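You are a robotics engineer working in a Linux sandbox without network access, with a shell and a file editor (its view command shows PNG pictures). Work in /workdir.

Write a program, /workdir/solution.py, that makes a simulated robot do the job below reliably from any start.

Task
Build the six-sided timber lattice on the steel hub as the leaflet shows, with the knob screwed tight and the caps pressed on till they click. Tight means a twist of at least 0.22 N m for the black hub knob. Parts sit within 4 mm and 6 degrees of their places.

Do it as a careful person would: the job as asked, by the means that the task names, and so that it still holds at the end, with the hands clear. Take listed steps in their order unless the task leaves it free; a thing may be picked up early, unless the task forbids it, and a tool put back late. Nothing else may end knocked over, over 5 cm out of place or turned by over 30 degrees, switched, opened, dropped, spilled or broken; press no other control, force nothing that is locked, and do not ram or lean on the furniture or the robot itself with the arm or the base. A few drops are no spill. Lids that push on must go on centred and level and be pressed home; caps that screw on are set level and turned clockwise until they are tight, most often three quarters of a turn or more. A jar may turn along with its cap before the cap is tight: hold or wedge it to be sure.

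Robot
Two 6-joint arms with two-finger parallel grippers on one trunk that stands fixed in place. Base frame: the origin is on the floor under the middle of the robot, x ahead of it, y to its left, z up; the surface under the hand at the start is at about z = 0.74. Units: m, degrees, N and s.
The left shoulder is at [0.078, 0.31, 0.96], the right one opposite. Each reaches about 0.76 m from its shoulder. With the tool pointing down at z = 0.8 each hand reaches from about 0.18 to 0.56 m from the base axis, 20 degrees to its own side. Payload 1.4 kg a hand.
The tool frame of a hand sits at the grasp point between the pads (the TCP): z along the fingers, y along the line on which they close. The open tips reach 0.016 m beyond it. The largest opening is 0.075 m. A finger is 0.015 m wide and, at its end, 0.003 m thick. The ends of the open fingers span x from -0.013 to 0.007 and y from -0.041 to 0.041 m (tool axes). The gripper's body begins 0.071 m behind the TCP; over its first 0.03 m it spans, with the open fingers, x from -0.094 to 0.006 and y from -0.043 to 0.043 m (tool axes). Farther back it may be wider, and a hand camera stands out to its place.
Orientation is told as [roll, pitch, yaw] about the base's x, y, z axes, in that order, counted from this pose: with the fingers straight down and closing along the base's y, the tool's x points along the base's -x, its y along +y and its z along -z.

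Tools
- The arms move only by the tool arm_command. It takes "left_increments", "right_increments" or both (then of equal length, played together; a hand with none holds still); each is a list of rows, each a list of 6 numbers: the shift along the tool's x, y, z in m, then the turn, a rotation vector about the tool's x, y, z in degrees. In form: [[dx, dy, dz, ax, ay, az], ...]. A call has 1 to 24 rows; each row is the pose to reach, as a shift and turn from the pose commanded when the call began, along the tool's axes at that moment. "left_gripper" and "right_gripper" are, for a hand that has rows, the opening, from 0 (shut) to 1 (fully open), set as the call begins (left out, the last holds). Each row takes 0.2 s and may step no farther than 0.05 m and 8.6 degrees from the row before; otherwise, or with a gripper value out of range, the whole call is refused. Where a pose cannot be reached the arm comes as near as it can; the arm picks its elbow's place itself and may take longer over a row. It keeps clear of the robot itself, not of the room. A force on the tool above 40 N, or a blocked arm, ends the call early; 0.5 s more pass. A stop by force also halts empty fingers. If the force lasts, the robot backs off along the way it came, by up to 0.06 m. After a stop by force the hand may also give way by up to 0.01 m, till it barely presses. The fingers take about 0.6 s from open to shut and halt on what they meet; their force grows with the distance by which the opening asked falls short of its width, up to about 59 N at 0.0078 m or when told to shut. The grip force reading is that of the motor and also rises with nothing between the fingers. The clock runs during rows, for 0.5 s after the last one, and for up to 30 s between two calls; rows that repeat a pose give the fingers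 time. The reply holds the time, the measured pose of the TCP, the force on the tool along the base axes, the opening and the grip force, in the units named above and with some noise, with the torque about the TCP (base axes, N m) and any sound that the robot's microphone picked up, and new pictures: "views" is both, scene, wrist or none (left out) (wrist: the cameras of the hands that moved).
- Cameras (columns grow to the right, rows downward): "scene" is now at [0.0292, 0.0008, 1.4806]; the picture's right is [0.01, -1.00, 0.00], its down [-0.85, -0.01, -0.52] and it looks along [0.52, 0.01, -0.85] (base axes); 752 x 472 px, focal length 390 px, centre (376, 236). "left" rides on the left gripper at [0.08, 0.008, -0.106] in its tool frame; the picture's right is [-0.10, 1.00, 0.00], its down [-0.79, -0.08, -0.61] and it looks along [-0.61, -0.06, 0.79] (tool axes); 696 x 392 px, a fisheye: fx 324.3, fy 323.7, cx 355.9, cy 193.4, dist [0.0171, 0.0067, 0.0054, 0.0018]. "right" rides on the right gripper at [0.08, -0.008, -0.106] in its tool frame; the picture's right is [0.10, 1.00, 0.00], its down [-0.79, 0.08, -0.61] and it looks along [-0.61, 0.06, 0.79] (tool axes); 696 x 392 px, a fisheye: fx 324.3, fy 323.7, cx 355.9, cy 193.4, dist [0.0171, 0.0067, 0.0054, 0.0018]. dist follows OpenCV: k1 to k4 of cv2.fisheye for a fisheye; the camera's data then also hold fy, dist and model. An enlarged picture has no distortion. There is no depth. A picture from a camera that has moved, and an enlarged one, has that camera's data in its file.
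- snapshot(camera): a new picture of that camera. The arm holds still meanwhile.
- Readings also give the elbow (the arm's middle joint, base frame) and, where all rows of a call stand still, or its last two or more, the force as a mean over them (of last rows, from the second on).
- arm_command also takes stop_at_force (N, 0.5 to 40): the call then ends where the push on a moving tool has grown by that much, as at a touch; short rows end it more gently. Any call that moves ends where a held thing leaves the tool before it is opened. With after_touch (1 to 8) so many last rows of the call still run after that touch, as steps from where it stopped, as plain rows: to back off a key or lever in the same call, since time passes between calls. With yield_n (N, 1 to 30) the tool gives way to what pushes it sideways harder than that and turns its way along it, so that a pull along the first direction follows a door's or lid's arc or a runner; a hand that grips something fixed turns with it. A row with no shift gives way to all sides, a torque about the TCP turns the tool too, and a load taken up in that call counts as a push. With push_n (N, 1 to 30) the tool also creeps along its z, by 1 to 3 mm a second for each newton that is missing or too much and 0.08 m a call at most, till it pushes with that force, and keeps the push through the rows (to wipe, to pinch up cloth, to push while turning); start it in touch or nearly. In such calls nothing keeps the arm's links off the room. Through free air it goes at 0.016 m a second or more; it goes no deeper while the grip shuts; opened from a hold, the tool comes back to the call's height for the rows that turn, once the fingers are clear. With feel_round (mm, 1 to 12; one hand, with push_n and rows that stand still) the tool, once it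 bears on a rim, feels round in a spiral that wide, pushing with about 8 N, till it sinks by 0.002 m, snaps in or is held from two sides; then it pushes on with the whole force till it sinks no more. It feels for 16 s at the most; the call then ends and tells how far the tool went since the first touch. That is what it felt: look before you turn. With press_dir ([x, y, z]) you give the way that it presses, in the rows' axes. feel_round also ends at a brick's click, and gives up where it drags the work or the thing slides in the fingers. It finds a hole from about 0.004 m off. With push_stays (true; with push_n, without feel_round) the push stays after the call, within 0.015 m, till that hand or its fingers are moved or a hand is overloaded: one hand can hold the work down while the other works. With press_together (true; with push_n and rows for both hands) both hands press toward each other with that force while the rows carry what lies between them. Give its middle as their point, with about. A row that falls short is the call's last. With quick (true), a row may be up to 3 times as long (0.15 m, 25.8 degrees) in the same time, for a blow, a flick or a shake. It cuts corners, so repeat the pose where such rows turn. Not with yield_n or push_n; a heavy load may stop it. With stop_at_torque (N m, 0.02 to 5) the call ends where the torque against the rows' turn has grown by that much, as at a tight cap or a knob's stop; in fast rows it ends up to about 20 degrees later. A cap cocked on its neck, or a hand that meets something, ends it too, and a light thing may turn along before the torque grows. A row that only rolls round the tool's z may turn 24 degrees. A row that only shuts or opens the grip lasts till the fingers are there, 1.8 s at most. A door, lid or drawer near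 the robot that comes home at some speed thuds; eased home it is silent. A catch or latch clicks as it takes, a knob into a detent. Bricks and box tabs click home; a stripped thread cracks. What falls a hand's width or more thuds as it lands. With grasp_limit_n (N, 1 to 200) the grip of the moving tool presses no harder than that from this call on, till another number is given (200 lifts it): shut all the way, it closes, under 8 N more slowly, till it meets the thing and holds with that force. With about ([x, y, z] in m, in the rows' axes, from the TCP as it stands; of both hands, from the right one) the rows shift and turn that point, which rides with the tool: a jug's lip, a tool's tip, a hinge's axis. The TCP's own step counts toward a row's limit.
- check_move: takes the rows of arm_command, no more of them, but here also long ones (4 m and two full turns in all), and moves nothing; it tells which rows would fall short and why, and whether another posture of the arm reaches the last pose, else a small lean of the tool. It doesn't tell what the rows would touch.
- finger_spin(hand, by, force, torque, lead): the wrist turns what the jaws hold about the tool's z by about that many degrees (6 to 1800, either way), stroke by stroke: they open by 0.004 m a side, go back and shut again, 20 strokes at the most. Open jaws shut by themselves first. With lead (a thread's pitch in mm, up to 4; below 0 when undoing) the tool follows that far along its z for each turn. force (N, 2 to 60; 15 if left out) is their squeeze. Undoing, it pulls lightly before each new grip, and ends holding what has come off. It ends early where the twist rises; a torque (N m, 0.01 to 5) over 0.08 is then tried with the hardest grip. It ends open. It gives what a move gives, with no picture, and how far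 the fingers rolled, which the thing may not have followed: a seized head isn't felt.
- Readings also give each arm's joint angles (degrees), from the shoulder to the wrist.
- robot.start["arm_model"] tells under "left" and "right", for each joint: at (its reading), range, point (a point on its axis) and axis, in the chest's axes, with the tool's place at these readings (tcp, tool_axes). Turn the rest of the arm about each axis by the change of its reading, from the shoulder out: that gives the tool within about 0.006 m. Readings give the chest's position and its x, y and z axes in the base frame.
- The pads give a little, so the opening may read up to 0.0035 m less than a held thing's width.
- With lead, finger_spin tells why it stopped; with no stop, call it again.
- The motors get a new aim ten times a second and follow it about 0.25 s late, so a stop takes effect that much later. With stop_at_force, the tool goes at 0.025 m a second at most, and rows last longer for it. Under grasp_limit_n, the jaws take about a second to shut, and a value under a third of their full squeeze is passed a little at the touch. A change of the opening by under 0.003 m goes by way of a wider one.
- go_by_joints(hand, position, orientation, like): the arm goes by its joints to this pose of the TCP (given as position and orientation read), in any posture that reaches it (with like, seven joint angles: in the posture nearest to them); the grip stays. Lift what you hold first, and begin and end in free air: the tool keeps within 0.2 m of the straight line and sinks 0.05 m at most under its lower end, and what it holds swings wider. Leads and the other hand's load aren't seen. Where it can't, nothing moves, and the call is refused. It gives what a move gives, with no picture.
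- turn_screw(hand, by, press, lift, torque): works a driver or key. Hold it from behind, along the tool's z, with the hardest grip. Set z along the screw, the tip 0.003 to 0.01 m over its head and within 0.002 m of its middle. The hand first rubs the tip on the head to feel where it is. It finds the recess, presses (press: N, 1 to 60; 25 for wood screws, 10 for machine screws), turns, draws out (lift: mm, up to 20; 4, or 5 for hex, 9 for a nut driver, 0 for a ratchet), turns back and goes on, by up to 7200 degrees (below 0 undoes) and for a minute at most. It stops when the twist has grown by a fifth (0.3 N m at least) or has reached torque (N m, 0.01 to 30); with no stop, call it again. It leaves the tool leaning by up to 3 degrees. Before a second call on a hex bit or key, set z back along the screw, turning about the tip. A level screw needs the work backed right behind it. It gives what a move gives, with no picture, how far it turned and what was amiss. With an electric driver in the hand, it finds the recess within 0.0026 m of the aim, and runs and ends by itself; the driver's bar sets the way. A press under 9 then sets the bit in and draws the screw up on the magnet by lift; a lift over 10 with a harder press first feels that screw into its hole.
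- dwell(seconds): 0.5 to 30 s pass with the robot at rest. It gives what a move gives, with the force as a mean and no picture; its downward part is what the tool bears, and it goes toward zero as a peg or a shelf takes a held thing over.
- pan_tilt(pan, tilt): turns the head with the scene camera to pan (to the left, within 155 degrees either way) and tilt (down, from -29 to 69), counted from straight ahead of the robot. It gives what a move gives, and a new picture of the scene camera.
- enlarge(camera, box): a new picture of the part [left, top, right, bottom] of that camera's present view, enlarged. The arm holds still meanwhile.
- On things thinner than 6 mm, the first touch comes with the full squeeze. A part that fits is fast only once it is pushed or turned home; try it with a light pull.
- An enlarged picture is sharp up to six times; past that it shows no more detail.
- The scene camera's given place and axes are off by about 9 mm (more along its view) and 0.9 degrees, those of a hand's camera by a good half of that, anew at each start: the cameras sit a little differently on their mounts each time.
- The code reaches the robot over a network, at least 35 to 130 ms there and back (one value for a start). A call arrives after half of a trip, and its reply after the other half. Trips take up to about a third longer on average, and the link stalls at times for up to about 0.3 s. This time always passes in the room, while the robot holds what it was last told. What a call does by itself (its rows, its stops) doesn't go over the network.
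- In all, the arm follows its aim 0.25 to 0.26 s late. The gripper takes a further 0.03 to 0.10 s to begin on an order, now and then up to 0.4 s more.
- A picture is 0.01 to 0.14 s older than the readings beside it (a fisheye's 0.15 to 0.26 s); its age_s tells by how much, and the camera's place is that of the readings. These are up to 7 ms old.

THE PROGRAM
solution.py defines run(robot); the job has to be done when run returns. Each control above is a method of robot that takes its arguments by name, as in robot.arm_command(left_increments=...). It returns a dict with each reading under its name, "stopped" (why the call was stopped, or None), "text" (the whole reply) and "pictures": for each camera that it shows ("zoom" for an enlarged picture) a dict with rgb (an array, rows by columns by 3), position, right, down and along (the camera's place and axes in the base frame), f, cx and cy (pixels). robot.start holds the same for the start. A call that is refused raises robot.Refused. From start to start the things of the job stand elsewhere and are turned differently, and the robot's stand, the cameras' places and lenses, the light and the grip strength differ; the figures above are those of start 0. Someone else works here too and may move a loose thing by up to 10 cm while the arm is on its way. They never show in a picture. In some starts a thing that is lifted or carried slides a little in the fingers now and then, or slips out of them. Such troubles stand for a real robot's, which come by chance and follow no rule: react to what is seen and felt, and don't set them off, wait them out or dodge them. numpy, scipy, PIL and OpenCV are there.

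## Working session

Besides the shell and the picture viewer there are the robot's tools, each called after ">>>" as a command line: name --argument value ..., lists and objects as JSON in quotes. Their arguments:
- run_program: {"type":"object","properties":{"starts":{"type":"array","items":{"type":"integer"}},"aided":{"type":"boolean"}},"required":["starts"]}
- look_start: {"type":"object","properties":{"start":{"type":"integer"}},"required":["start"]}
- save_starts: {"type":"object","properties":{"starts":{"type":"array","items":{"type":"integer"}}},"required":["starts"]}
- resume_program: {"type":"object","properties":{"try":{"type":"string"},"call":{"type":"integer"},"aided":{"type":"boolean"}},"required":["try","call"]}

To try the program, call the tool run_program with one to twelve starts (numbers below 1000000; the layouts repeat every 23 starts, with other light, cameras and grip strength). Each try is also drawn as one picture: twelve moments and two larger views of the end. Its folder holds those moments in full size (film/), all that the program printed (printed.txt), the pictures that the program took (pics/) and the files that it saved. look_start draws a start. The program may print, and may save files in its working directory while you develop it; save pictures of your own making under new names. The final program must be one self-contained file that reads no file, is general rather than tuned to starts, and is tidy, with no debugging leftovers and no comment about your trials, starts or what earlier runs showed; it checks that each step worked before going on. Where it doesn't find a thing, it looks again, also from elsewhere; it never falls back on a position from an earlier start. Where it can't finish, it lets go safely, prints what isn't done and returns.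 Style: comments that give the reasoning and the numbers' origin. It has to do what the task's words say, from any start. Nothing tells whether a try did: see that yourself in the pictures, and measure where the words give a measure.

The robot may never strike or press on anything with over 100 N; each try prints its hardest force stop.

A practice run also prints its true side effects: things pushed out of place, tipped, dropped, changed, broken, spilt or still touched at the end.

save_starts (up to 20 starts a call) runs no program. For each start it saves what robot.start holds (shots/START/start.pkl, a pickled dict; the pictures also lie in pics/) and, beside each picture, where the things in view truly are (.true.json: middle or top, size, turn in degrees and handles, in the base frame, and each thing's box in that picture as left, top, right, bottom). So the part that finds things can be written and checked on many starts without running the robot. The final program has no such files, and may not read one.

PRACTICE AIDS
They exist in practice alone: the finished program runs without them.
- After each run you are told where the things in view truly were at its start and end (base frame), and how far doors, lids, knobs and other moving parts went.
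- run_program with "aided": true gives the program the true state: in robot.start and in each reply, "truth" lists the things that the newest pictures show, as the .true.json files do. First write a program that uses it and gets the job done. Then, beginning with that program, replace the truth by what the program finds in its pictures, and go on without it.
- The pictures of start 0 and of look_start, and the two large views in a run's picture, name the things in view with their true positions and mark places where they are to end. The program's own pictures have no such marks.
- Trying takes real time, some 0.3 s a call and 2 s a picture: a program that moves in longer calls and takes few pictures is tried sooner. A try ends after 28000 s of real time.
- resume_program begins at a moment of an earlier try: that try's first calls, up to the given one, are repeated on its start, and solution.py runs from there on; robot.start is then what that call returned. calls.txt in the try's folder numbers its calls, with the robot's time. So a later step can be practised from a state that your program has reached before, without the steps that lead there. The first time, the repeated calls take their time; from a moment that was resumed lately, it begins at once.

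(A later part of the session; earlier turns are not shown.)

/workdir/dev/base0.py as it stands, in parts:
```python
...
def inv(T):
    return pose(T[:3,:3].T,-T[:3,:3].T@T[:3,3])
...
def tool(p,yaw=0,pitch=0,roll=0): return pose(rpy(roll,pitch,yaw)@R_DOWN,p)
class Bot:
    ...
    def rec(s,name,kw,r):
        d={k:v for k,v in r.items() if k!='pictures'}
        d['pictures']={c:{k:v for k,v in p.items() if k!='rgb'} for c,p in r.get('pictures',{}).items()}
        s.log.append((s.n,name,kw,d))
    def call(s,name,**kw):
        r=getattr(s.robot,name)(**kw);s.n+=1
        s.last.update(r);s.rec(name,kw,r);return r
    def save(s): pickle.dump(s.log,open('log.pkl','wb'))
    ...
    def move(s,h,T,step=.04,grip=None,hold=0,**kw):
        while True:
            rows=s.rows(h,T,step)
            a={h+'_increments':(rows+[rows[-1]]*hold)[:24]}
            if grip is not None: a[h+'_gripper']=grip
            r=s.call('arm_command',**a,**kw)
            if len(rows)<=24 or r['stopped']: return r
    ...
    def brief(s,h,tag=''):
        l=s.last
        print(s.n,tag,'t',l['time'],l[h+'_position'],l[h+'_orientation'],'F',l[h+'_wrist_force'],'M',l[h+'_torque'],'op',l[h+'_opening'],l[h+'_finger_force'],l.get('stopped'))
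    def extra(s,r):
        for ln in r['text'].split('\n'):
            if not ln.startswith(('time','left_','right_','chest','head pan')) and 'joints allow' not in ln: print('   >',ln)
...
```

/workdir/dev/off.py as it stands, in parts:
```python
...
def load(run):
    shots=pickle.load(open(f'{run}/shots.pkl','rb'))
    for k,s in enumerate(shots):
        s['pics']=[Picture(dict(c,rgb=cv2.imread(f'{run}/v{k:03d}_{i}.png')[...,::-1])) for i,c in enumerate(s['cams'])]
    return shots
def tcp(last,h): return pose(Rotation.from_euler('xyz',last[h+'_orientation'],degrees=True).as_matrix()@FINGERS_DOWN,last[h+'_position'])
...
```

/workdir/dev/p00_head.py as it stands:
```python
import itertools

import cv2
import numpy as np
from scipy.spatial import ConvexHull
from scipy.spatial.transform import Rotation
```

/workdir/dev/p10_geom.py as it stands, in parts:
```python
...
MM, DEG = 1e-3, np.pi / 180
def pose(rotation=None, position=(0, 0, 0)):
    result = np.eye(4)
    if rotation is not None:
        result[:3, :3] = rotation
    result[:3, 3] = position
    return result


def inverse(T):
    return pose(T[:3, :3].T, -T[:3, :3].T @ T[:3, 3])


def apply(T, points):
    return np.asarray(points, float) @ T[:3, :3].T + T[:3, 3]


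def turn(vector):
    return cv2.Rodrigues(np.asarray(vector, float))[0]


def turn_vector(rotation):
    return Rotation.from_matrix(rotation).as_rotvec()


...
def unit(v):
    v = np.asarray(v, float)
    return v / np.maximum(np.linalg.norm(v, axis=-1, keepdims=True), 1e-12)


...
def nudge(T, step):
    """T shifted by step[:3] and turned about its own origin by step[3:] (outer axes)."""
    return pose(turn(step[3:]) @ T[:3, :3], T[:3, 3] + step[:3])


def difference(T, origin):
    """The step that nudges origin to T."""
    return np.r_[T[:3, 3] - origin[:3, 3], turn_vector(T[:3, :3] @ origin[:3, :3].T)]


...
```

View /tmp/m.png

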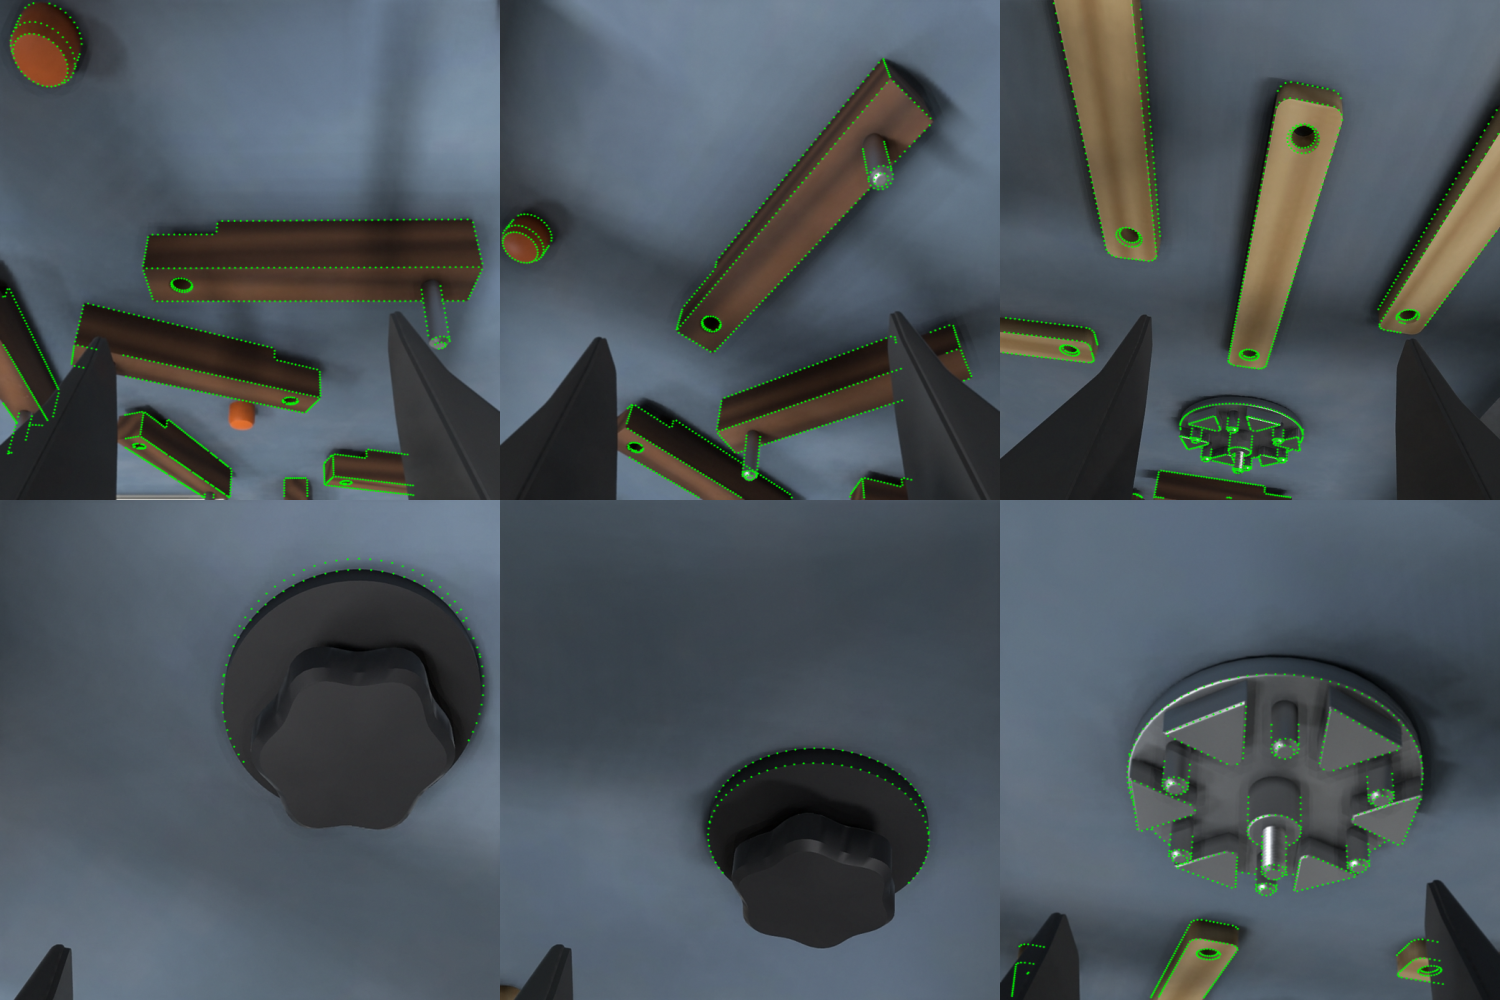

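```bash
cd /workdir/dev && cat > p14_arm.py <<'EOF'
# ----------------------------------------------------------------------------
# The arms' kinematics
# ----------------------------------------------------------------------------

class Linkage:
    """One arm as robot.start["arm_model"] describes it, in the base frame."""

    def __init__(self, start, hand):
        model = start["arm_model"][hand]
        chest = pose(np.array(start["chest axes"]).T, start["chest position"])
        self.used = [i for i, (low, high) in enumerate(model["range"]) if high > low]
        self.zero = np.radians(model["at"])[self.used]
        self.low, self.high = np.radians(model["range"])[self.used].T
        self.points = apply(chest, model["point"])[self.used]
        self.axes = unit(np.array(model["axis"])[self.used] @ chest[:3, :3].T)
        u, _, vt = np.linalg.svd(np.array(model["tool_axes"]).T)
        self.tool = chest @ pose(u @ vt, model["tcp"])

    def forward(self, joints):
        """The tool's pose, its Jacobian (shift and turn per joint), and the joints' places."""
        T, points, axes = np.eye(4), [], []
        for point, axis, angle in zip(self.points, self.axes, joints - self.zero):
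            points.append(apply(T, point))
            axes.append(T[:3, :3] @ axis)
            rotation = turn(axis * angle)
            T = T @ pose(rotation, point - rotation @ point)
        T = T @ self.tool
        points, axes = np.array(points), np.array(axes)
        return T, np.vstack([np.cross(axes, T[:3, 3] - points).T, axes.T]), points
EOF
cat > em.py <<'EOF'
from off import *
exec(open('p14_arm.py').read())
from scipy.optimize import least_squares
S=load('/workdir/runs/005_start1')
cams,objs,hands,DIM,V=pickle.load(open('ba2.pkl','rb'))
st=pickle.load(open('/workdir/shots/1/start.pkl','rb'))
for h in('left','right'):
    L=Linkage(st,h);K=[k for k in V if S[k]['h']==h and k not in(16,41,55)]
    Q=[np.radians(S[k]['last'][h+'_joint angles'])[L.used] for k in K]
    print('fk-vs-reading',np.array([difference(L.forward(q)[0],tcp(S[k]['last'],h)) for k,q in zip(K,Q)]).std(0)*1000)
    def grav(q):
        T,J,P=L.forward(q);A=J[3:].T
        ms=[(1,(P[1]+P[2])/2,1.3),(2,(P[2]+P[3])/2,1.0),(3,P[3],.4),(4,P[5],.4),(5,apply(T,(-.04,0,-.1)),.7)]
        return np.array([sum(A[j]@np.cross(c-P[j],[0,0,-9.81*m]) for l,c,m in ms if l>=j) for j in range(6)])
    Gv=[grav(q) for q in Q]
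    def res(x,mode):
        out=[]
        for k,q,g in zip(K,Q,Gv):
            dq=x[:6]+(mode>0)*x[12:18]*g+(mode>1)*x[18:24]*(q-np.mean(Q,0))+(mode>2)*x[30:36]*np.tanh(g/.05)
            T=L.forward(q+dq)[0]@inverse(L.forward(q)[0])@S[k]['pics'][0].pose@nudge(np.eye(4),x[6:12])
            if mode>3: T=nudge(pose(None,L.points[0]),x[24:30])@pose(None,-L.points[0])@T
            out.append(difference(cams[k],T)/np.r_[[.001]*3,[.004]*3])
        return np.r_[np.ravel(out),x[:6]/.05,x[6:9]/.005,x[9:12]/.008,x[12:18]/.03,x[18:24]/.03,x[24:27]/.005,x[27:30]/.02,x[30:]/.02]
    for mode in range(5):
        r=least_squares(res,np.zeros(36),args=(mode,),loss='soft_l1');x=r.x;e=r.fun[:6*len(K)].reshape(-1,6)*np.r_[[1]*3,[.229]*3]
        print(h,mode,'rms',np.sqrt((e**2).mean(0)).round(2),'off',np.degrees(x[:6]).round(2),'mount',(x[6:9]*1000).round(1),np.degrees(x[9:12]).round(2))
        if mode:print('     flex',np.degrees(x[12:18]).round(2),'gain',x[18:24].round(3),'lash',np.degrees(x[30:]).round(2),'base',(x[24:27]*1000).round(1),np.degrees(x[27:30]).round(2))
        if mode==1:
            for k,q,ee,g in zip(K,Q,e,Gv):
                J=L.forward(q)[1].copy();T=L.forward(q)[0];J[:3]+=np.cross(J[3:].T,cams[k][:3,3]-T[:3,3]).T
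                print('   ',k,np.degrees(q).round(0),g[1:5].round(1),np.degrees(np.linalg.solve(J,ee*np.r_[[.001]*3,[DEG]*3])).round(2))
EOF
python3 em.py
```

```text
fk-vs-reading [0.2218 0.2068 0.2259 0.5975 0.8661 0.7693]
left 0 rms [6.99 8.06 4.42 0.42 0.29 0.15] off [-0.9   2.77 -4.88  6.68 -1.29 -2.09] mount [ 1.2 -2.   5.9] [-0.19  0.2   0.11]
left 1 rms [6.62 8.27 3.72 0.49 0.39 0.15] off [-0.9   3.99 -7.24  6.66 -1.32 -2.11] mount [ 1.6 -2.3  6.6] [-0.14  0.2   0.1 ]
     flex [ 0.   -0.14  0.48  0.44 -0.85  0.  ] gain [0. 0. 0. 0. 0. 0.] lash [0. 0. 0. 0. 0. 0.] base [0. 0. 0.] [0. 0. 0.]
    1 [27. 38. 78. 68. 87. 27.] [ 9.7  4.7 -0.1  0. ] [-1.1   0.63 -1.57  1.29  0.67 -0.91]
    2 [ 39.   7. 126.  28. 105.  37.] [ 5.7  4.8  0.4 -0.1] [-1.61 -1.97  3.12 -2.02 -0.52 -1.76]
    3 [ 37.  37.  81.  67.  94. -33.] [ 9.6  4.6 -0.1 -0.1] [-1.65  0.2  -0.85  0.6   0.28 -1.55]
    4 [ 18.   6. 129.  26.  68. -48.] [5.6 4.6 0.4 0.2] [-1.84 -0.44  1.23 -0.27 -0.43 -1.94]
    5 [21. 28. 95. 59. 84. 71.] [ 8.5  4.6 -0.1  0.1] [-0.41  0.22 -0.94  1.14  0.66 -0.6 ]
    6 [ 44.  24. 102.  56. 114.  95.] [ 7.9  4.5 -0.  -0.2] [-0.86 -0.82  1.53 -0.84  0.37 -0.77]
    7 [-20.  32.  90.  73.  95. -20.] [ 8.6  4.4 -0.4 -0.1] [ 1.34  0.96 -1.94  0.94 -0.48  1.06]
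    8 [-40. -14. 144.  30.  74. -37.] [2.9 4.9 0.4 0.1] [ 2.55 -0.92  2.66 -3.07  0.52  2.6 ]
    9 [-28.   8. 117.  53.  85. -78.] [5.8 4.6 0.  0. ] [ 1.3   0.24  0.05 -0.78 -0.45  1.48]
    10 [-36.  20. 105.  62.  83.  49.] [ 7.2  4.5 -0.2  0.1] [ 2.14 -0.11  0.24 -0.18 -0.38  1.9 ]
    11 [-11.   2. 128.  45. 110.  74.] [ 4.8  4.6  0.1 -0.2] [ 1.7  -0.29  0.87 -0.57 -0.33  1.96]
    12 [ -9.  20. 107.  64. 112. 118.] [ 7.1  4.3 -0.3 -0.2] [ 1.85  0.86 -1.1   0.75 -0.71  1.98]
    14 [-38.  52.  64.  74.  97. -37.] [11.   4.6 -0.2 -0.1] [ 1.78  2.32 -4.46  2.83 -0.89  1.81]
    15 [-57.  18. 118.  27.  66. -54.] [7.1 4.5 0.4 0.2] [ 2.54 -1.15  2.42 -1.56  0.28  2.6 ]
    17 [ 0. 54. 48. 78. 90.  0.] [11.6  4.9 -0.  -0. ] [ 0.05  3.63 -7.1   3.84  0.06  0.18]
    18 [-6. 43. 69. 68. 90. 74.] [10.4  4.9 -0.   0. ] [ 0.99  1.82 -3.9   2.59  0.1   0.81]
    19 [  6.  43.  69.  68.  90. -75.] [10.4  4.9  0.  -0. ] [-0.38  2.46 -4.73  2.48 -0.29 -0.11]
    20 [-32.  64.  31.  76.  90.  -3.] [12.4  5.1  0.2 -0. ] [ 1.52  2.69 -1.48 -0.04 -0.43  1.41]
    21 [  1.   3. 125.  52.  90.   0.] [ 4.9  4.5 -0.   0. ] [-0.17  0.12  0.21 -0.52 -0.05 -0.26]
    22 [-12.  -6. 134.  52.  90.  79.] [ 3.7  4.5 -0.   0. ] [ 1.59 -0.04  1.01 -1.61  0.08  1.44]
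    23 [-11. -13. 139.  53.  90. 118.] [2.8 4.6 0.  0. ] [ 1.77  0.42  0.82 -1.84 -0.21  1.7 ]
    24 [ 38.   8. 120.  53.  90.  -1.] [ 5.6  4.5 -0.  -0. ] [-2.45 -1.15  1.6  -0.79  0.47 -2.26]
    25 [46. 47. 63. 71. 90.  1.] [10.8  4.9 -0.   0. ] [-1.56  0.3  -0.47  0.61  0.58 -1.45]
    26 [ 52.  36.  81.  64.  90. -83.] [ 9.6  4.8 -0.  -0. ] [-1.86  0.09 -0.1   0.53  0.27 -1.78]
    27 [40. 36. 80. 64. 90. 80.] [ 9.6  4.8 -0.   0. ] [-0.82 -0.13 -0.05  0.71  0.62 -1.07]
    28 [62. 58. 46. 76. 90.  2.] [11.8  4.9 -0.   0. ] [-1.77 -0.01  0.37  0.31  0.75 -1.63]
    29 [ 0. 14. 89. 77. 90.  0.] [ 6.9  4.9 -0.  -0. ] [ 0.05  0.44 -0.59 -0.49  0.01 -0.08]
    30 [-6. 47. 68. 35. 87. -5.] [11.5  5.5  0.7  0. ] [ 0.56  0.53 -1.29  1.02 -0.11  0.56]
    32 [17. 40. 81. 29. 88. -3.] [10.6  5.4  0.7  0. ] [-0.53 -0.07 -0.18  0.41 -0.32 -0.46]
left 2 rms [3.85 4.26 3.94 0.44 0.41 1.16] off [-0.67  5.51 -3.62  5.12 -1.35 -1.77] mount [ 3.4  0.8 -0.1] [-0.16  0.28  0.11]
     flex [-0.   -0.27 -0.09  3.    0.37  0.  ] gain [-0.038  0.017  0.006  0.047  0.003  0.001] lash [0. 0. 0. 0. 0. 0.] base [0. 0. 0.] [0. 0. 0.]
left 3 rms [3.82 4.27 3.76 0.46 0.39 1.16] off [-0.67  5.75 -3.46  4.97 -1.32 -1.76] mount [ 3.3  1.  -0.2] [-0.28  0.25  0.11]
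     flex [-0.   -0.34 -0.04  4.45  0.83  0.  ] gain [-0.038  0.027  0.008  0.054 -0.011  0.001] lash [-0.    0.44 -0.37 -0.42 -0.28  0.01] base [0. 0. 0.] [-0.  0.  0.]
left 4 rms [1.15 1.08 2.85 0.1  0.13 0.12] off [-0.23  1.64 -1.23  4.97 -1.44 -1.5 ] mount [ 3.   0.4 -0.7] [-0.28  0.32  0.18]
     flex [-0.   -0.2   0.33 -0.01 -0.05 -0.  ] gain [-0.002  0.03  -0.004 -0.009 -0.001 -0.001] lash [-0.    0.23 -0.18  0.14  0.13 -0.  ] base [20.1  1.8 -5.9] [-0.04 -0.75  0.04]
fk-vs-reading [0.2464 0.1883 0.2506 0.5927 0.9778 0.918 ]
right 0 rms [1.39 2.97 2.77 0.6  0.29 0.17] off [ 0.41  0.04 -0.04 -0.31  0.99 -3.19] mount [-4.7 -4.9 -3.2] [-0.11  0.02  0.02]
right 1 rms [1.37 2.91 2.9  0.57 0.26 0.18] off [ 0.4  -0.06  0.29 -0.13  0.98 -3.21] mount [-4.6 -5.3 -2.6] [-0.13  0.03  0.03]
     flex [ 0.    0.01 -0.1   0.85 -2.11 -0.01] gain [0. 0. 0. 0. 0. 0.] lash [0. 0. 0. 0. 0. 0.] base [0. 0. 0.] [0. 0. 0.]
    33 [30. 49. 65. 79. 83. 29.] [10.7  4.5 -0.3  0.1] [-0.31  0.18 -0.45  0.09  0.12 -0.1 ]
    34 [ 49.   9. 128.  26. 109.  46.] [ 5.8  4.5  0.4 -0.2] [-0.15  0.29  0.05 -0.24 -0.1  -0.27]
    35 [ 43.  39.  80.  69.  96. -41.] [ 9.7  4.6 -0.2 -0.1] [ 0.11  0.51 -0.69  0.26 -0.02  0.13]
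    36 [ 26.  15. 118.  37.  73. -57.] [6.7 4.6 0.2 0.2] [ 0.28 -0.14  0.09 -0.25  0.65  0.07]
    37 [38. 26. 99. 55. 95. 88.] [ 8.2  4.6  0.  -0. ] [-0.1   0.06 -0.05 -0.01  0.08  0.02]
    38 [ -8.  22. 112.  56.  92.  -8.] [ 7.1  4.  -0.3 -0. ] [ 2.26 -2.68  0.1   1.59  1.52  2.48]
    40 [-28.   1. 136.  46.  66. -99.] [ 4.2  4.  -0.1  0.2] [ 0.4  -0.69  0.61 -0.35 -0.35  0.27]
    42 [12. 58. 41. 81. 90. 11.] [11.8  4.9 -0.   0. ] [-0.18 -0.14 -0.07  0.09 -0.29  0.02]
    43 [ 18.  48.  59.  73.  90. -62.] [11.   4.9 -0.  -0. ] [-0.16  0.23 -0.84  0.65 -0.33  0.07]
    44 [ 7. 43. 68. 69. 90. 87.] [10.5  4.9 -0.   0. ] [ 0.25 -0.4   0.4  -0.08 -0.26  0.11]
    45 [-10.  38.  76.  66.  90.  20.] [ 9.9  4.9 -0.   0. ] [ 0.18 -0.66  0.91 -0.38 -0.7   0.07]
    46 [ 21.   6. 121.  52.  90.  21.] [ 5.4  4.5 -0.   0. ] [ 0.18 -0.08  0.02  0.12 -0.08  0.29]
    47 [ 33.   3. 125.  52.  90. -57.] [ 4.9  4.5 -0.  -0. ] [ 0.11  0.01  0.07 -0.13  0.07  0.31]
    48 [  35.   -7.  135.   52.   90. -118.] [ 3.5  4.6  0.  -0. ] [ 0.26  0.3  -0.12 -0.21  0.06  0.41]
    49 [ 46.  14. 112.  54.  90.   6.] [ 6.6  4.5 -0.   0. ] [ 0.16  0.42 -0.46  0.36  0.26  0.04]
    50 [46. 46. 63. 71. 90.  1.] [10.8  4.9 -0.   0. ] [-0.03  0.74 -1.11  0.63  0.37  0.28]
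    51 [ 52.  36.  81.  64.  90. -83.] [ 9.6  4.8 -0.  -0. ] [-0.28  0.65 -0.49  0.24  0.28 -0.  ]
    52 [40. 36. 80. 64. 90. 80.] [ 9.6  4.8 -0.   0. ] [ 0.2   0.16 -0.08 -0.06  0.4   0.07]
    53 [62. 58. 46. 76. 90.  2.] [11.8  4.9 -0.  -0. ] [-0.36  1.27 -1.54  0.81  0.51 -0.17]
    54 [16. 17. 85. 78. 90. 17.] [ 7.3  4.9 -0.   0. ] [ 0.33  0.29 -0.49  0.42 -0.2   0.2 ]
    57 [28. 49. 64. 37. 94.  7.] [11.7  5.6  0.7 -0. ] [ 0.08 -0.19  0.42 -0.45  0.12 -0.34]
    58 [ -0.   6. 117.  58.  90.  -0.] [ 5.5  4.6 -0.  -0. ] [ 0.36 -0.34  0.4  -0.18 -0.65  0.21]
right 2 rms [1.18 2.67 2.92 0.56 0.25 0.16] off [ 0.44 -1.07  0.44 -0.17  0.97 -3.16] mount [-4.7 -5.1 -3.1] [-0.09  0.03  0.03]
     flex [-0.    0.14 -0.15  1.32 -0.57 -0.  ] gain [-0.006 -0.013  0.006  0.01   0.016 -0.001] lash [0. 0. 0. 0. 0. 0.] base [0. 0. 0.] [0. 0. 0.]
right 3 rms [1.16 2.67 2.93 0.56 0.25 0.16] off [ 0.44 -0.88  0.38 -0.19  0.95 -3.15] mount [-4.7 -5.1 -3. ] [-0.14  0.01  0.02]
     flex [-0.    0.14 -0.15  1.57 -0.29 -0.01] gain [-0.006 -0.012  0.006  0.01   0.007 -0.001] lash [-0.   -0.14  0.06 -0.11 -0.15 -0.05] base [ 0. -0.  0.] [-0.  0.  0.]
right 4 rms [0.55 2.23 2.57 0.6  0.11 0.13] off [-0.    0.77 -0.05 -1.18  0.45 -3.57] mount [-4.7 -5.2 -3.4] [-0.12  0.04  0.04]
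     flex [-0.    0.    0.21  0.78  0.21 -0.  ] gain [-0.005 -0.004 -0.001  0.005 -0.004 -0.001] lash [-0.    0.12 -0.01 -0.02  0.03 -0.02] base [1.4 3.2 3.2] [-0.06 -1.13 -0.  ]
```

```bash
cd /workdir/dev && python3 - <<'EOF'
s=open('em.py').read()
s=s.replace("(16,41,55)","(16,41,55,20,38)").replace("if mode>3: T=","T=").replace("x[24:27]/.005,x[27:30]/.02","x[24:27]/.025,x[27:30]/(.02 if mode>3 else 1e-5)").replace("if mode:print","print").replace("if mode==1:","if mode==1 and h=='left':").replace("np.degrees(np.linalg.solve(J,ee*np.r_[[.001]*3,[DEG]*3])).round(2)","ee.round(2)")
open('em.py','w').write(s)
EOF
python3 em.py
```

```text
fk-vs-reading [0.2256 0.2101 0.195  0.6054 0.7869 0.7771]
left 0 rms [1.12 0.85 1.24 0.33 0.29 0.14] off [-0.24 -0.24  0.69  4.21 -1.4  -1.44] mount [ 2.9  1.3 -1.7] [-0.26  0.29  0.17]
     flex [ 0.  0. -0. -0. -0.  0.] gain [-0.  0. -0.  0.  0. -0.] lash [0. 0. 0. 0. 0. 0.] base [19.9  2.2 -3.7] [ 0. -0.  0.]
left 1 rms [0.78 0.76 1.12 0.34 0.21 0.14] off [-0.26 -0.95  0.22  4.97 -1.44 -1.48] mount [ 3.   0.4 -0.6] [-0.34  0.35  0.2 ]
     flex [ 0.    0.05 -0.02  1.06  0.11  0.  ] gain [ 0.  0. -0. -0. -0. -0.] lash [0. 0. 0. 0. 0. 0.] base [20.   2.1 -5.9] [-0. -0.  0.]
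    1 [27. 38. 78. 68. 87. 27.] [ 9.7  4.7 -0.1  0. ] [ 0.86  0.89  0.24  0.32 -0.11  0.16]
    2 [ 39.   7. 126.  28. 105.  37.] [ 5.7  4.8  0.4 -0.1] [-0.03  0.2  -1.41  0.11 -0.17 -0.11]
    3 [ 37.  37.  81.  67.  94. -33.] [ 9.6  4.6 -0.1 -0.1] [ 0.51  0.83  0.72  0.17 -0.1   0.09]
    4 [ 18.   6. 129.  26.  68. -48.] [5.6 4.6 0.4 0.2] [-0.46 -0.26  0.2   0.28 -0.23 -0.02]
    5 [21. 28. 95. 59. 84. 71.] [ 8.5  4.6 -0.1  0.1] [ 0.08 -0.95  0.18  0.34 -0.1  -0.17]
    6 [ 44.  24. 102.  56. 114.  95.] [ 7.9  4.5 -0.  -0.2] [ 0.14  0.12 -1.54  0.39 -0.15  0.11]
    7 [-20.  32.  90.  73.  95. -20.] [ 8.6  4.4 -0.4 -0.1] [ 0.43 -0.8   0.07 -0.3  -0.08 -0.18]
    8 [-40. -14. 144.  30.  74. -37.] [2.9 4.9 0.4 0.1] [ 0.19 -0.57 -0.55 -0.27  0.01 -0.05]
    9 [-28.   8. 117.  53.  85. -78.] [5.8 4.6 0.  0. ] [-0.41  0.33 -0.41 -0.25 -0.06  0.14]
    10 [-36.  20. 105.  62.  83.  49.] [ 7.2  4.5 -0.2  0.1] [-0.31  1.22 -0.06 -0.53 -0.15 -0.16]
    11 [-11.   2. 128.  45. 110.  74.] [ 4.8  4.6  0.1 -0.2] [-0.08  0.51  1.44 -0.44 -0.21  0.12]
    12 [ -9.  20. 107.  64. 112. 118.] [ 7.1  4.3 -0.3 -0.2] [ 0.36 -0.77  1.5  -0.3  -0.23  0.02]
    14 [-38.  52.  64.  74.  97. -37.] [11.   4.6 -0.2 -0.1] [ 0.25 -0.86 -1.43 -0.57 -0.14  0.14]
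    15 [-57.  18. 118.  27.  66. -54.] [7.1 4.5 0.4 0.2] [ 1.11 -0.95 -1.75 -0.57  0.05 -0.21]
    17 [ 0. 54. 48. 78. 90.  0.] [11.6  4.9 -0.  -0. ] [-2.07  1.09 -0.36 -0.02 -0.08  0.14]
    18 [-6. 43. 69. 68. 90. 74.] [10.4  4.9 -0.   0. ] [-0.87 -1.11  1.56 -0.09 -0.06 -0.15]
    19 [  6.  43.  69.  68.  90. -75.] [10.4  4.9  0.  -0. ] [-0.99  1.32  0.52 -0.02 -0.04  0.25]
    21 [  1.   3. 125.  52.  90.   0.] [ 4.9  4.5 -0.   0. ] [ 1.4  -0.08  1.58 -0.14  0.45 -0.09]
    22 [-12.  -6. 134.  52.  90.  79.] [ 3.7  4.5 -0.   0. ] [ 0.11  0.35  0.04 -0.1  -0.1  -0.13]
    23 [-11. -13. 139.  53.  90. 118.] [2.8 4.6 0.  0. ] [-0.18  0.47  1.51 -0.29 -0.02 -0.06]
    24 [ 38.   8. 120.  53.  90.  -1.] [ 5.6  4.5 -0.  -0. ] [ 0.52 -0.62  0.5   0.41 -0.1   0.21]
    25 [46. 47. 63. 71. 90.  1.] [10.8  4.9 -0.   0. ] [ 0.23  0.62 -1.58  0.42 -0.26  0.11]
    26 [ 52.  36.  81.  64.  90. -83.] [ 9.6  4.8 -0.  -0. ] [-0.52 -0.36 -0.35  0.64 -0.21  0.06]
    27 [40. 36. 80. 64. 90. 80.] [ 9.6  4.8 -0.   0. ] [-1.45 -0.23 -1.41  0.37 -0.23 -0.23]
    28 [62. 58. 46. 76. 90.  2.] [11.8  4.9 -0.   0. ] [ 0.85  0.52 -2.54  0.46 -0.52  0.15]
    29 [ 0. 14. 89. 77. 90.  0.] [ 6.9  4.9 -0.  -0. ] [ 0.06  0.11 -0.01 -0.08 -0.17 -0.11]
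    30 [-6. 47. 68. 35. 87. -5.] [11.5  5.5  0.7  0. ] [-1.5  -1.71  0.82 -0.1  -0.32 -0.1 ]
    32 [17. 40. 81. 29. 88. -3.] [10.6  5.4  0.7  0. ] [ 0.25  0.23  0.58  0.09 -0.38  0.01]
left 2 rms [0.66 0.74 1.01 0.33 0.21 0.12] off [-0.27  1.25 -0.91  5.02 -1.44 -1.49] mount [ 3.   0.6 -0.8] [-0.31  0.35  0.2 ]
     flex [-0.   -0.22  0.21  0.48  0.3   0.  ] gain [-0.002  0.033 -0.003 -0.01   0.003 -0.001] lash [0. 0. 0. 0. 0. 0.] base [19.6  2.  -6.3] [ 0. -0.  0.]
left 3 rms [0.65 0.75 1.01 0.33 0.21 0.12] off [-0.26  1.06 -0.77  5.04 -1.44 -1.49] mount [ 3.   0.6 -0.9] [-0.29  0.35  0.2 ]
     flex [-0.   -0.22  0.2   0.31  0.25  0.  ] gain [-0.002  0.033 -0.003 -0.01   0.005 -0.001] lash [ 0.    0.16 -0.12  0.07  0.05  0.  ] base [19.6  2.  -6.4] [ 0. -0.  0.]
left 4 rms [0.67 0.72 0.51 0.09 0.13 0.12] off [-0.23  0.93 -0.92  4.93 -1.46 -1.48] mount [ 3.   0.6 -0.9] [-0.28  0.31  0.19]
     flex [-0.   -0.11  0.27  0.08 -0.07 -0.  ] gain [-0.002  0.017 -0.003 -0.01  -0.002 -0.001] lash [-0.    0.14 -0.14  0.07  0.13 -0.01] base [20.3  2.  -6.1] [-0.01 -0.76  0.04]
fk-vs-reading [0.2462 0.19   0.2501 0.6019 0.9977 0.9318]
right 0 rms [0.86 0.99 1.16 0.37 0.22 0.18] off [ 0.01 -0.26  0.62 -0.63  1.   -3.6 ] mount [-4.6 -4.7 -3.8] [-0.12  0.05  0.06]
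     flex [-0.  0. -0.  0. -0.  0.] gain [ 0. -0.  0.  0.  0.  0.] lash [0. 0. 0. 0. 0. 0.] base [0.7 3.8 0.3] [-0. -0.  0.]
right 1 rms [0.64 0.9  1.16 0.34 0.19 0.18] off [ 0.06 -0.42  0.04 -0.55  1.   -3.55] mount [-4.7 -5.4 -3.1] [-0.13  0.06  0.07]
     flex [-0.    0.01  0.11  0.74 -1.67 -0.01] gain [-0.  0. -0. -0.  0. -0.] lash [0. 0. 0. 0. 0. 0.] base [0.9 3.6 0.8] [-0. -0.  0.]
right 2 rms [0.56 0.85 1.11 0.35 0.18 0.16] off [ 0.04 -0.03  0.3  -0.69  0.98 -3.56] mount [-4.7 -4.9 -3.7] [-0.1   0.05  0.06]
     flex [-0.   -0.    0.03  0.86 -0.52 -0.01] gain [-0.005  0.     0.     0.004  0.013 -0.001] lash [0. 0. 0. 0. 0. 0.] base [-0.   3.3  1. ] [-0. -0.  0.]
right 3 rms [0.57 0.84 1.11 0.35 0.18 0.16] off [ 0.04 -0.06  0.34 -0.67  0.98 -3.56] mount [-4.7 -4.9 -3.7] [-0.09  0.05  0.06]
     flex [ 0.   -0.    0.01  0.66 -0.46 -0.01] gain [-0.005 -0.     0.     0.004  0.015 -0.001] lash [ 0.   -0.01  0.05  0.09  0.01 -0.06] base [-0.   3.3  1. ] [-0. -0.  0.]
right 4 rms [0.56 0.84 0.44 0.07 0.09 0.13] off [-0.01  0.98 -0.05 -1.09  0.47 -3.58] mount [-4.7 -5.3 -3.3] [-0.1   0.05  0.04]
     flex [ 0.   -0.01  0.17  0.84  0.22 -0.  ] gain [-0.005 -0.001 -0.     0.007 -0.002 -0.001] lash [-0.    0.15 -0.01  0.01  0.08 -0.02] base [1.1 3.1 3. ] [-0.   -1.18 -0.  ]
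```

```bash
cd /workdir/dev && cat > e3.py <<'EOF'
def run(robot):
    import os
    print(os.getcwd(), os.path.exists('/workdir/dev/ba2.pkl'), os.cpu_count())
    t=time.process_time();A=np.random.rand(300,300)
    for i in range(50): np.linalg.inv(A)
    print('cpu',time.process_time()-t)
    b=Bot(robot);h='left';L=Linkage(robot.start,h);rec=[]
    def meas():
        q=np.radians(b.last[h+'_joint angles'])[L.used];T=b.T(h)
        F,J,_=L.forward(q);W=np.r_[[1e4]*3,[1/(.03*DEG)]*3]
        return q+np.linalg.lstsq(np.vstack([J*W[:,None],np.eye(6)/(.03*DEG)]),np.r_[difference(T,F)*W,np.zeros(6)],rcond=None)[0]
    def ik(T,q):
        for i in range(20):
            F,J,_=L.forward(q);q=q+np.linalg.solve(J,difference(T,F))
        return q
    st={}
    def path(Ts,tag,**kw):
        rows=[]
        for T in Ts:
            D=inv(st['cmd'])@T;rows.append([float(x) for x in np.r_[D[:3,3],np.degrees(turn_vector(D[:3,:3]))]])
        r=b.call('arm_command',**{h+'_increments':rows},**kw);st['cmd']=Ts[-1]
        q=meas();rec.append((tag,ik(Ts[-1],q),q,r[h+'_wrist_force'],r[h+'_torque'],r['time'],r['stopped']));b.extra(r)
    try:
        b.move('right',tool([.22,-.42,1.0]))
        for P in([.47,.16,.86],[.25,.15,.84]):
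            r=b.call('go_by_joints',hand=h,position=P,orientation=[0,0,-20]);b.brief(h,'gbj');b.extra(r)
            st['cmd']=tool(P,-20);q0=ik(st['cmd'],meas());fk=lambda q:L.forward(q)[0]
            d=np.radians([.15,.15,-.15,.2,.2,.3])
            for k in(1,2,3,4,5,6,5,4,3,2,1,0,-1,-2,-3,-4,-5,-6,-5,-4,-3,-2,-1,0): path([fk(q0+k*d)],'tri')
            for k in(8,0,-8,0):
                path([fk(q0+k*d)],'step');path([fk(q0+k*d)],'hold');path([fk(q0+k*d)]*10,'hold')
            for k in(8,-8,3,-3,1,-1):
                path([fk(q0+k*d+a*d) for a in(6,-5,4,-3.2,2.4,-1.7,1,-.5,0)],'dither')
        b.call('go_by_joints',hand=h,position=[.5,.17,.80],orientation=[0,0,-20]);st['cmd']=tool([.5,.17,.80],-20)
        for z in(.78,.77,.765,.76,.755,.75,.745,.74,.73,.72,.71,.72,.73,.74,.75,.76,.77,.8): path([tool([.5,.17,z],-20)]*3,'press',left_gripper=0);b.brief(h,'z%.3f'%z)
    finally: b.save();pickle.dump(rec,open('rec.pkl','wb'))
EOF
cat p00_head.py p10_geom.py p14_arm.py base0.py e3.py > ../solution.py
```

```text
(no output)
```

>>> run_program --starts '[1]'

```text
start 1: the program ran to its end; ended at 136 s after 106 calls; force stops 0; side effects: none; picture: runs/006_start1/film.png
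truly, at the start (base frame, m): steel hub middle [0.37, 0.112, 0.76], turned 160.0 degrees; dark spoke middle [0.385, 0.256, 0.77], turned -11.0 degrees; dark spoke middle [0.325, 0.432, 0.77], turned 86.0 degrees; dark spoke middle [0.708, 0.408, 0.77], turned 179.0 degrees; dark spoke middle [0.405, 0.368, 0.77], turned -117.0 degrees; dark spoke middle [0.547, 0.32, 0.77], turned 17.0 degrees; dark spoke middle [0.595, 0.507, 0.77], turned 70.0 degrees; pale lath middle [0.552, 0.0, 0.745], turned 176.0 degrees; pale lath middle [0.275, -0.127, 0.745], turned -97.0 degrees; pale lath middle [0.359, -0.079, 0.745], turned -96.0 degrees; pale lath middle [0.421, -0.167, 0.745], turned -93.0 degrees; pale lath middle [0.562, -0.165, 0.745], turned -138.0 degrees; pale lath middle [0.58, -0.325, 0.745], turned 172.0 degrees; orange pin cap middle [0.277, 0.594, 0.748], turned -1.0 degrees; orange pin cap middle [0.23, 0.353, 0.748], turned 93.0 degrees; orange pin cap middle [0.33, 0.583, 0.748], turned 102.0 degrees
truly, at the end (base frame, m): steel hub middle [0.37, 0.112, 0.76], turned 160.0 degrees; dark spoke middle [0.385, 0.256, 0.77], turned -11.0 degrees; dark spoke middle [0.325, 0.432, 0.77], turned 86.0 degrees; dark spoke middle [0.708, 0.408, 0.77], turned 179.0 degrees; dark spoke middle [0.405, 0.368, 0.77], turned -117.0 degrees; dark spoke middle [0.547, 0.32, 0.77], turned 17.0 degrees; dark spoke middle [0.595, 0.507, 0.77], turned 70.0 degrees; pale lath middle [0.552, 0.0, 0.745], turned 176.0 degrees; pale lath middle [0.275, -0.127, 0.745], turned -97.0 degrees; pale lath middle [0.359, -0.079, 0.745], turned -96.0 degrees; pale lath middle [0.421, -0.167, 0.745], turned -93.0 degrees; pale lath middle [0.562, -0.165, 0.745], turned -138.0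 degrees; pale lath middle [0.58, -0.325, 0.745], turned 172.0 degrees; orange pin cap middle [0.277, 0.594, 0.748], turned -1.0 degrees; orange pin cap middle [0.23, 0.353, 0.748], turned 93.0 degrees; orange pin cap middle [0.33, 0.583, 0.748], turned 102.0 degrees
/workdir/runs/006_start1 True 2
cpu 0.164836043
2 gbj t 4.1 [0.4713, 0.156, 0.8611] [-0.2, -1.1, -20.5] F [-5.6, 1.2, -1.0] M [-0.03, -0.02, -0.05] op 0.0752 0.2 None
45 gbj t 58.9 [0.2505, 0.1496, 0.8402] [-0.3, 0.4, -19.6] F [1.5, -0.8, 0.2] M [-0.01, 0.05, -0.05] op 0.0752 0.1 None
89 z0.780 t 114.3 [0.5015, 0.1699, 0.7828] [0.1, -0.5, -20.1] F [1.0, -1.0, -0.3] M [0.06, 0.0, -0.01] op 0.0 39.1 None
90 z0.770 t 115.6 [0.5003, 0.17, 0.7714] [0.1, -0.3, -20.2] F [4.7, -1.5, -0.1] M [0.06, 0.03, -0.01] op 0.0 39.0 None
91 z0.765 t 116.8 [0.5008, 0.1706, 0.7668] [0.1, -0.3, -20.2] F [0.1, 0.0, 0.0] M [0.02, 0.0, 0.01] op 0.0 38.9 None
92 z0.760 t 118.1 [0.5004, 0.1705, 0.7623] [0.1, -0.2, -20.2] F [-0.7, -0.8, -0.7] M [0.04, 0.02, -0.02] op 0.0 39.7 None
93 z0.755 t 119.3 [0.5011, 0.1703, 0.7592] [0.1, -0.4, -20.2] F [-0.2, 0.8, 0.8] M [0.0, 0.0, 0.0] op 0.0 39.8 None
94 z0.750 t 120.6 [0.5012, 0.1699, 0.7552] [0.1, -0.5, -20.2] F [-0.4, -0.3, 1.8] M [-0.04, -0.03, 0.0] op 0.0 40.1 None
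95 z0.745 t 121.8 [0.5015, 0.1699, 0.7547] [0.1, -0.6, -20.2] F [0.3, 0.2, 3.1] M [0.04, -0.06, 0.01] op 0.0 39.6 None
96 z0.740 t 123.2 [0.5018, 0.1698, 0.7543] [0.1, -0.6, -20.2] F [-1.6, 0.1, 5.2] M [0.01, -0.03, -0.02] op 0.0 39.5 None
97 z0.730 t 124.4 [0.5019, 0.1699, 0.7534] [0.1, -0.6, -20.2] F [-1.5, 1.0, 8.0] M [0.0, -0.06, -0.04] op 0.0 39.2 None
98 z0.720 t 125.7 [0.5017, 0.1698, 0.7524] [0.1, -0.4, -20.2] F [-3.6, 0.7, 10.5] M [0.01, 0.01, -0.01] op 0.0 39.8 None
99 z0.710 t 126.9 [0.5019, 0.1697, 0.7516] [0.1, -0.4, -20.2] F [-4.3, 1.0, 13.4] M [-0.01, 0.01, 0.01] op 0.0 39.7 None
100 z0.720 t 128.1 [0.5022, 0.1698, 0.7526] [0.1, -0.4, -20.2] F [-1.4, 0.8, 10.1] M [0.01, 0.05, -0.01] op 0.0 39.4 None
101 z0.730 t 129.4 [0.502, 0.1695, 0.7534] [0.1, -0.5, -20.2] F [4.1, -0.7, 7.8] M [0.06, 0.04, -0.02] op 0.0 39.1 None
102 z0.740 t 130.6 [0.5023, 0.1699, 0.7545] [0.1, -0.6, -20.2] F [3.3, -1.6, 4.3] M [0.04, 0.09, -0.05] op 0.0 39.1 None
103 z0.750 t 131.9 [0.5007, 0.17, 0.7553] [0.1, -0.4, -20.2] F [-3.2, 1.5, 0.7] M [-0.02, -0.02, 0.0] op 0.0 39.6 None
104 z0.760 t 133.1 [0.499, 0.1705, 0.7564] [0.1, 0.1, -20.2] F [1.5, 0.2, -0.8] M [-0.01, -0.04, -0.02] op 0.0 38.8 None
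105 z0.770 t 134.4 [0.4983, 0.1709, 0.7658] [0.1, 0.2, -20.2] F [0.1, -0.3, -0.8] M [-0.02, -0.03, -0.02] op 0.0 39.0 None
106 z0.800 t 135.6 [0.498, 0.1717, 0.7958] [0.1, 0.3, -20.2] F [-2.0, 0.1, -0.7] M [0.0, -0.02, 0.02] op 0.0 39.3 None
```

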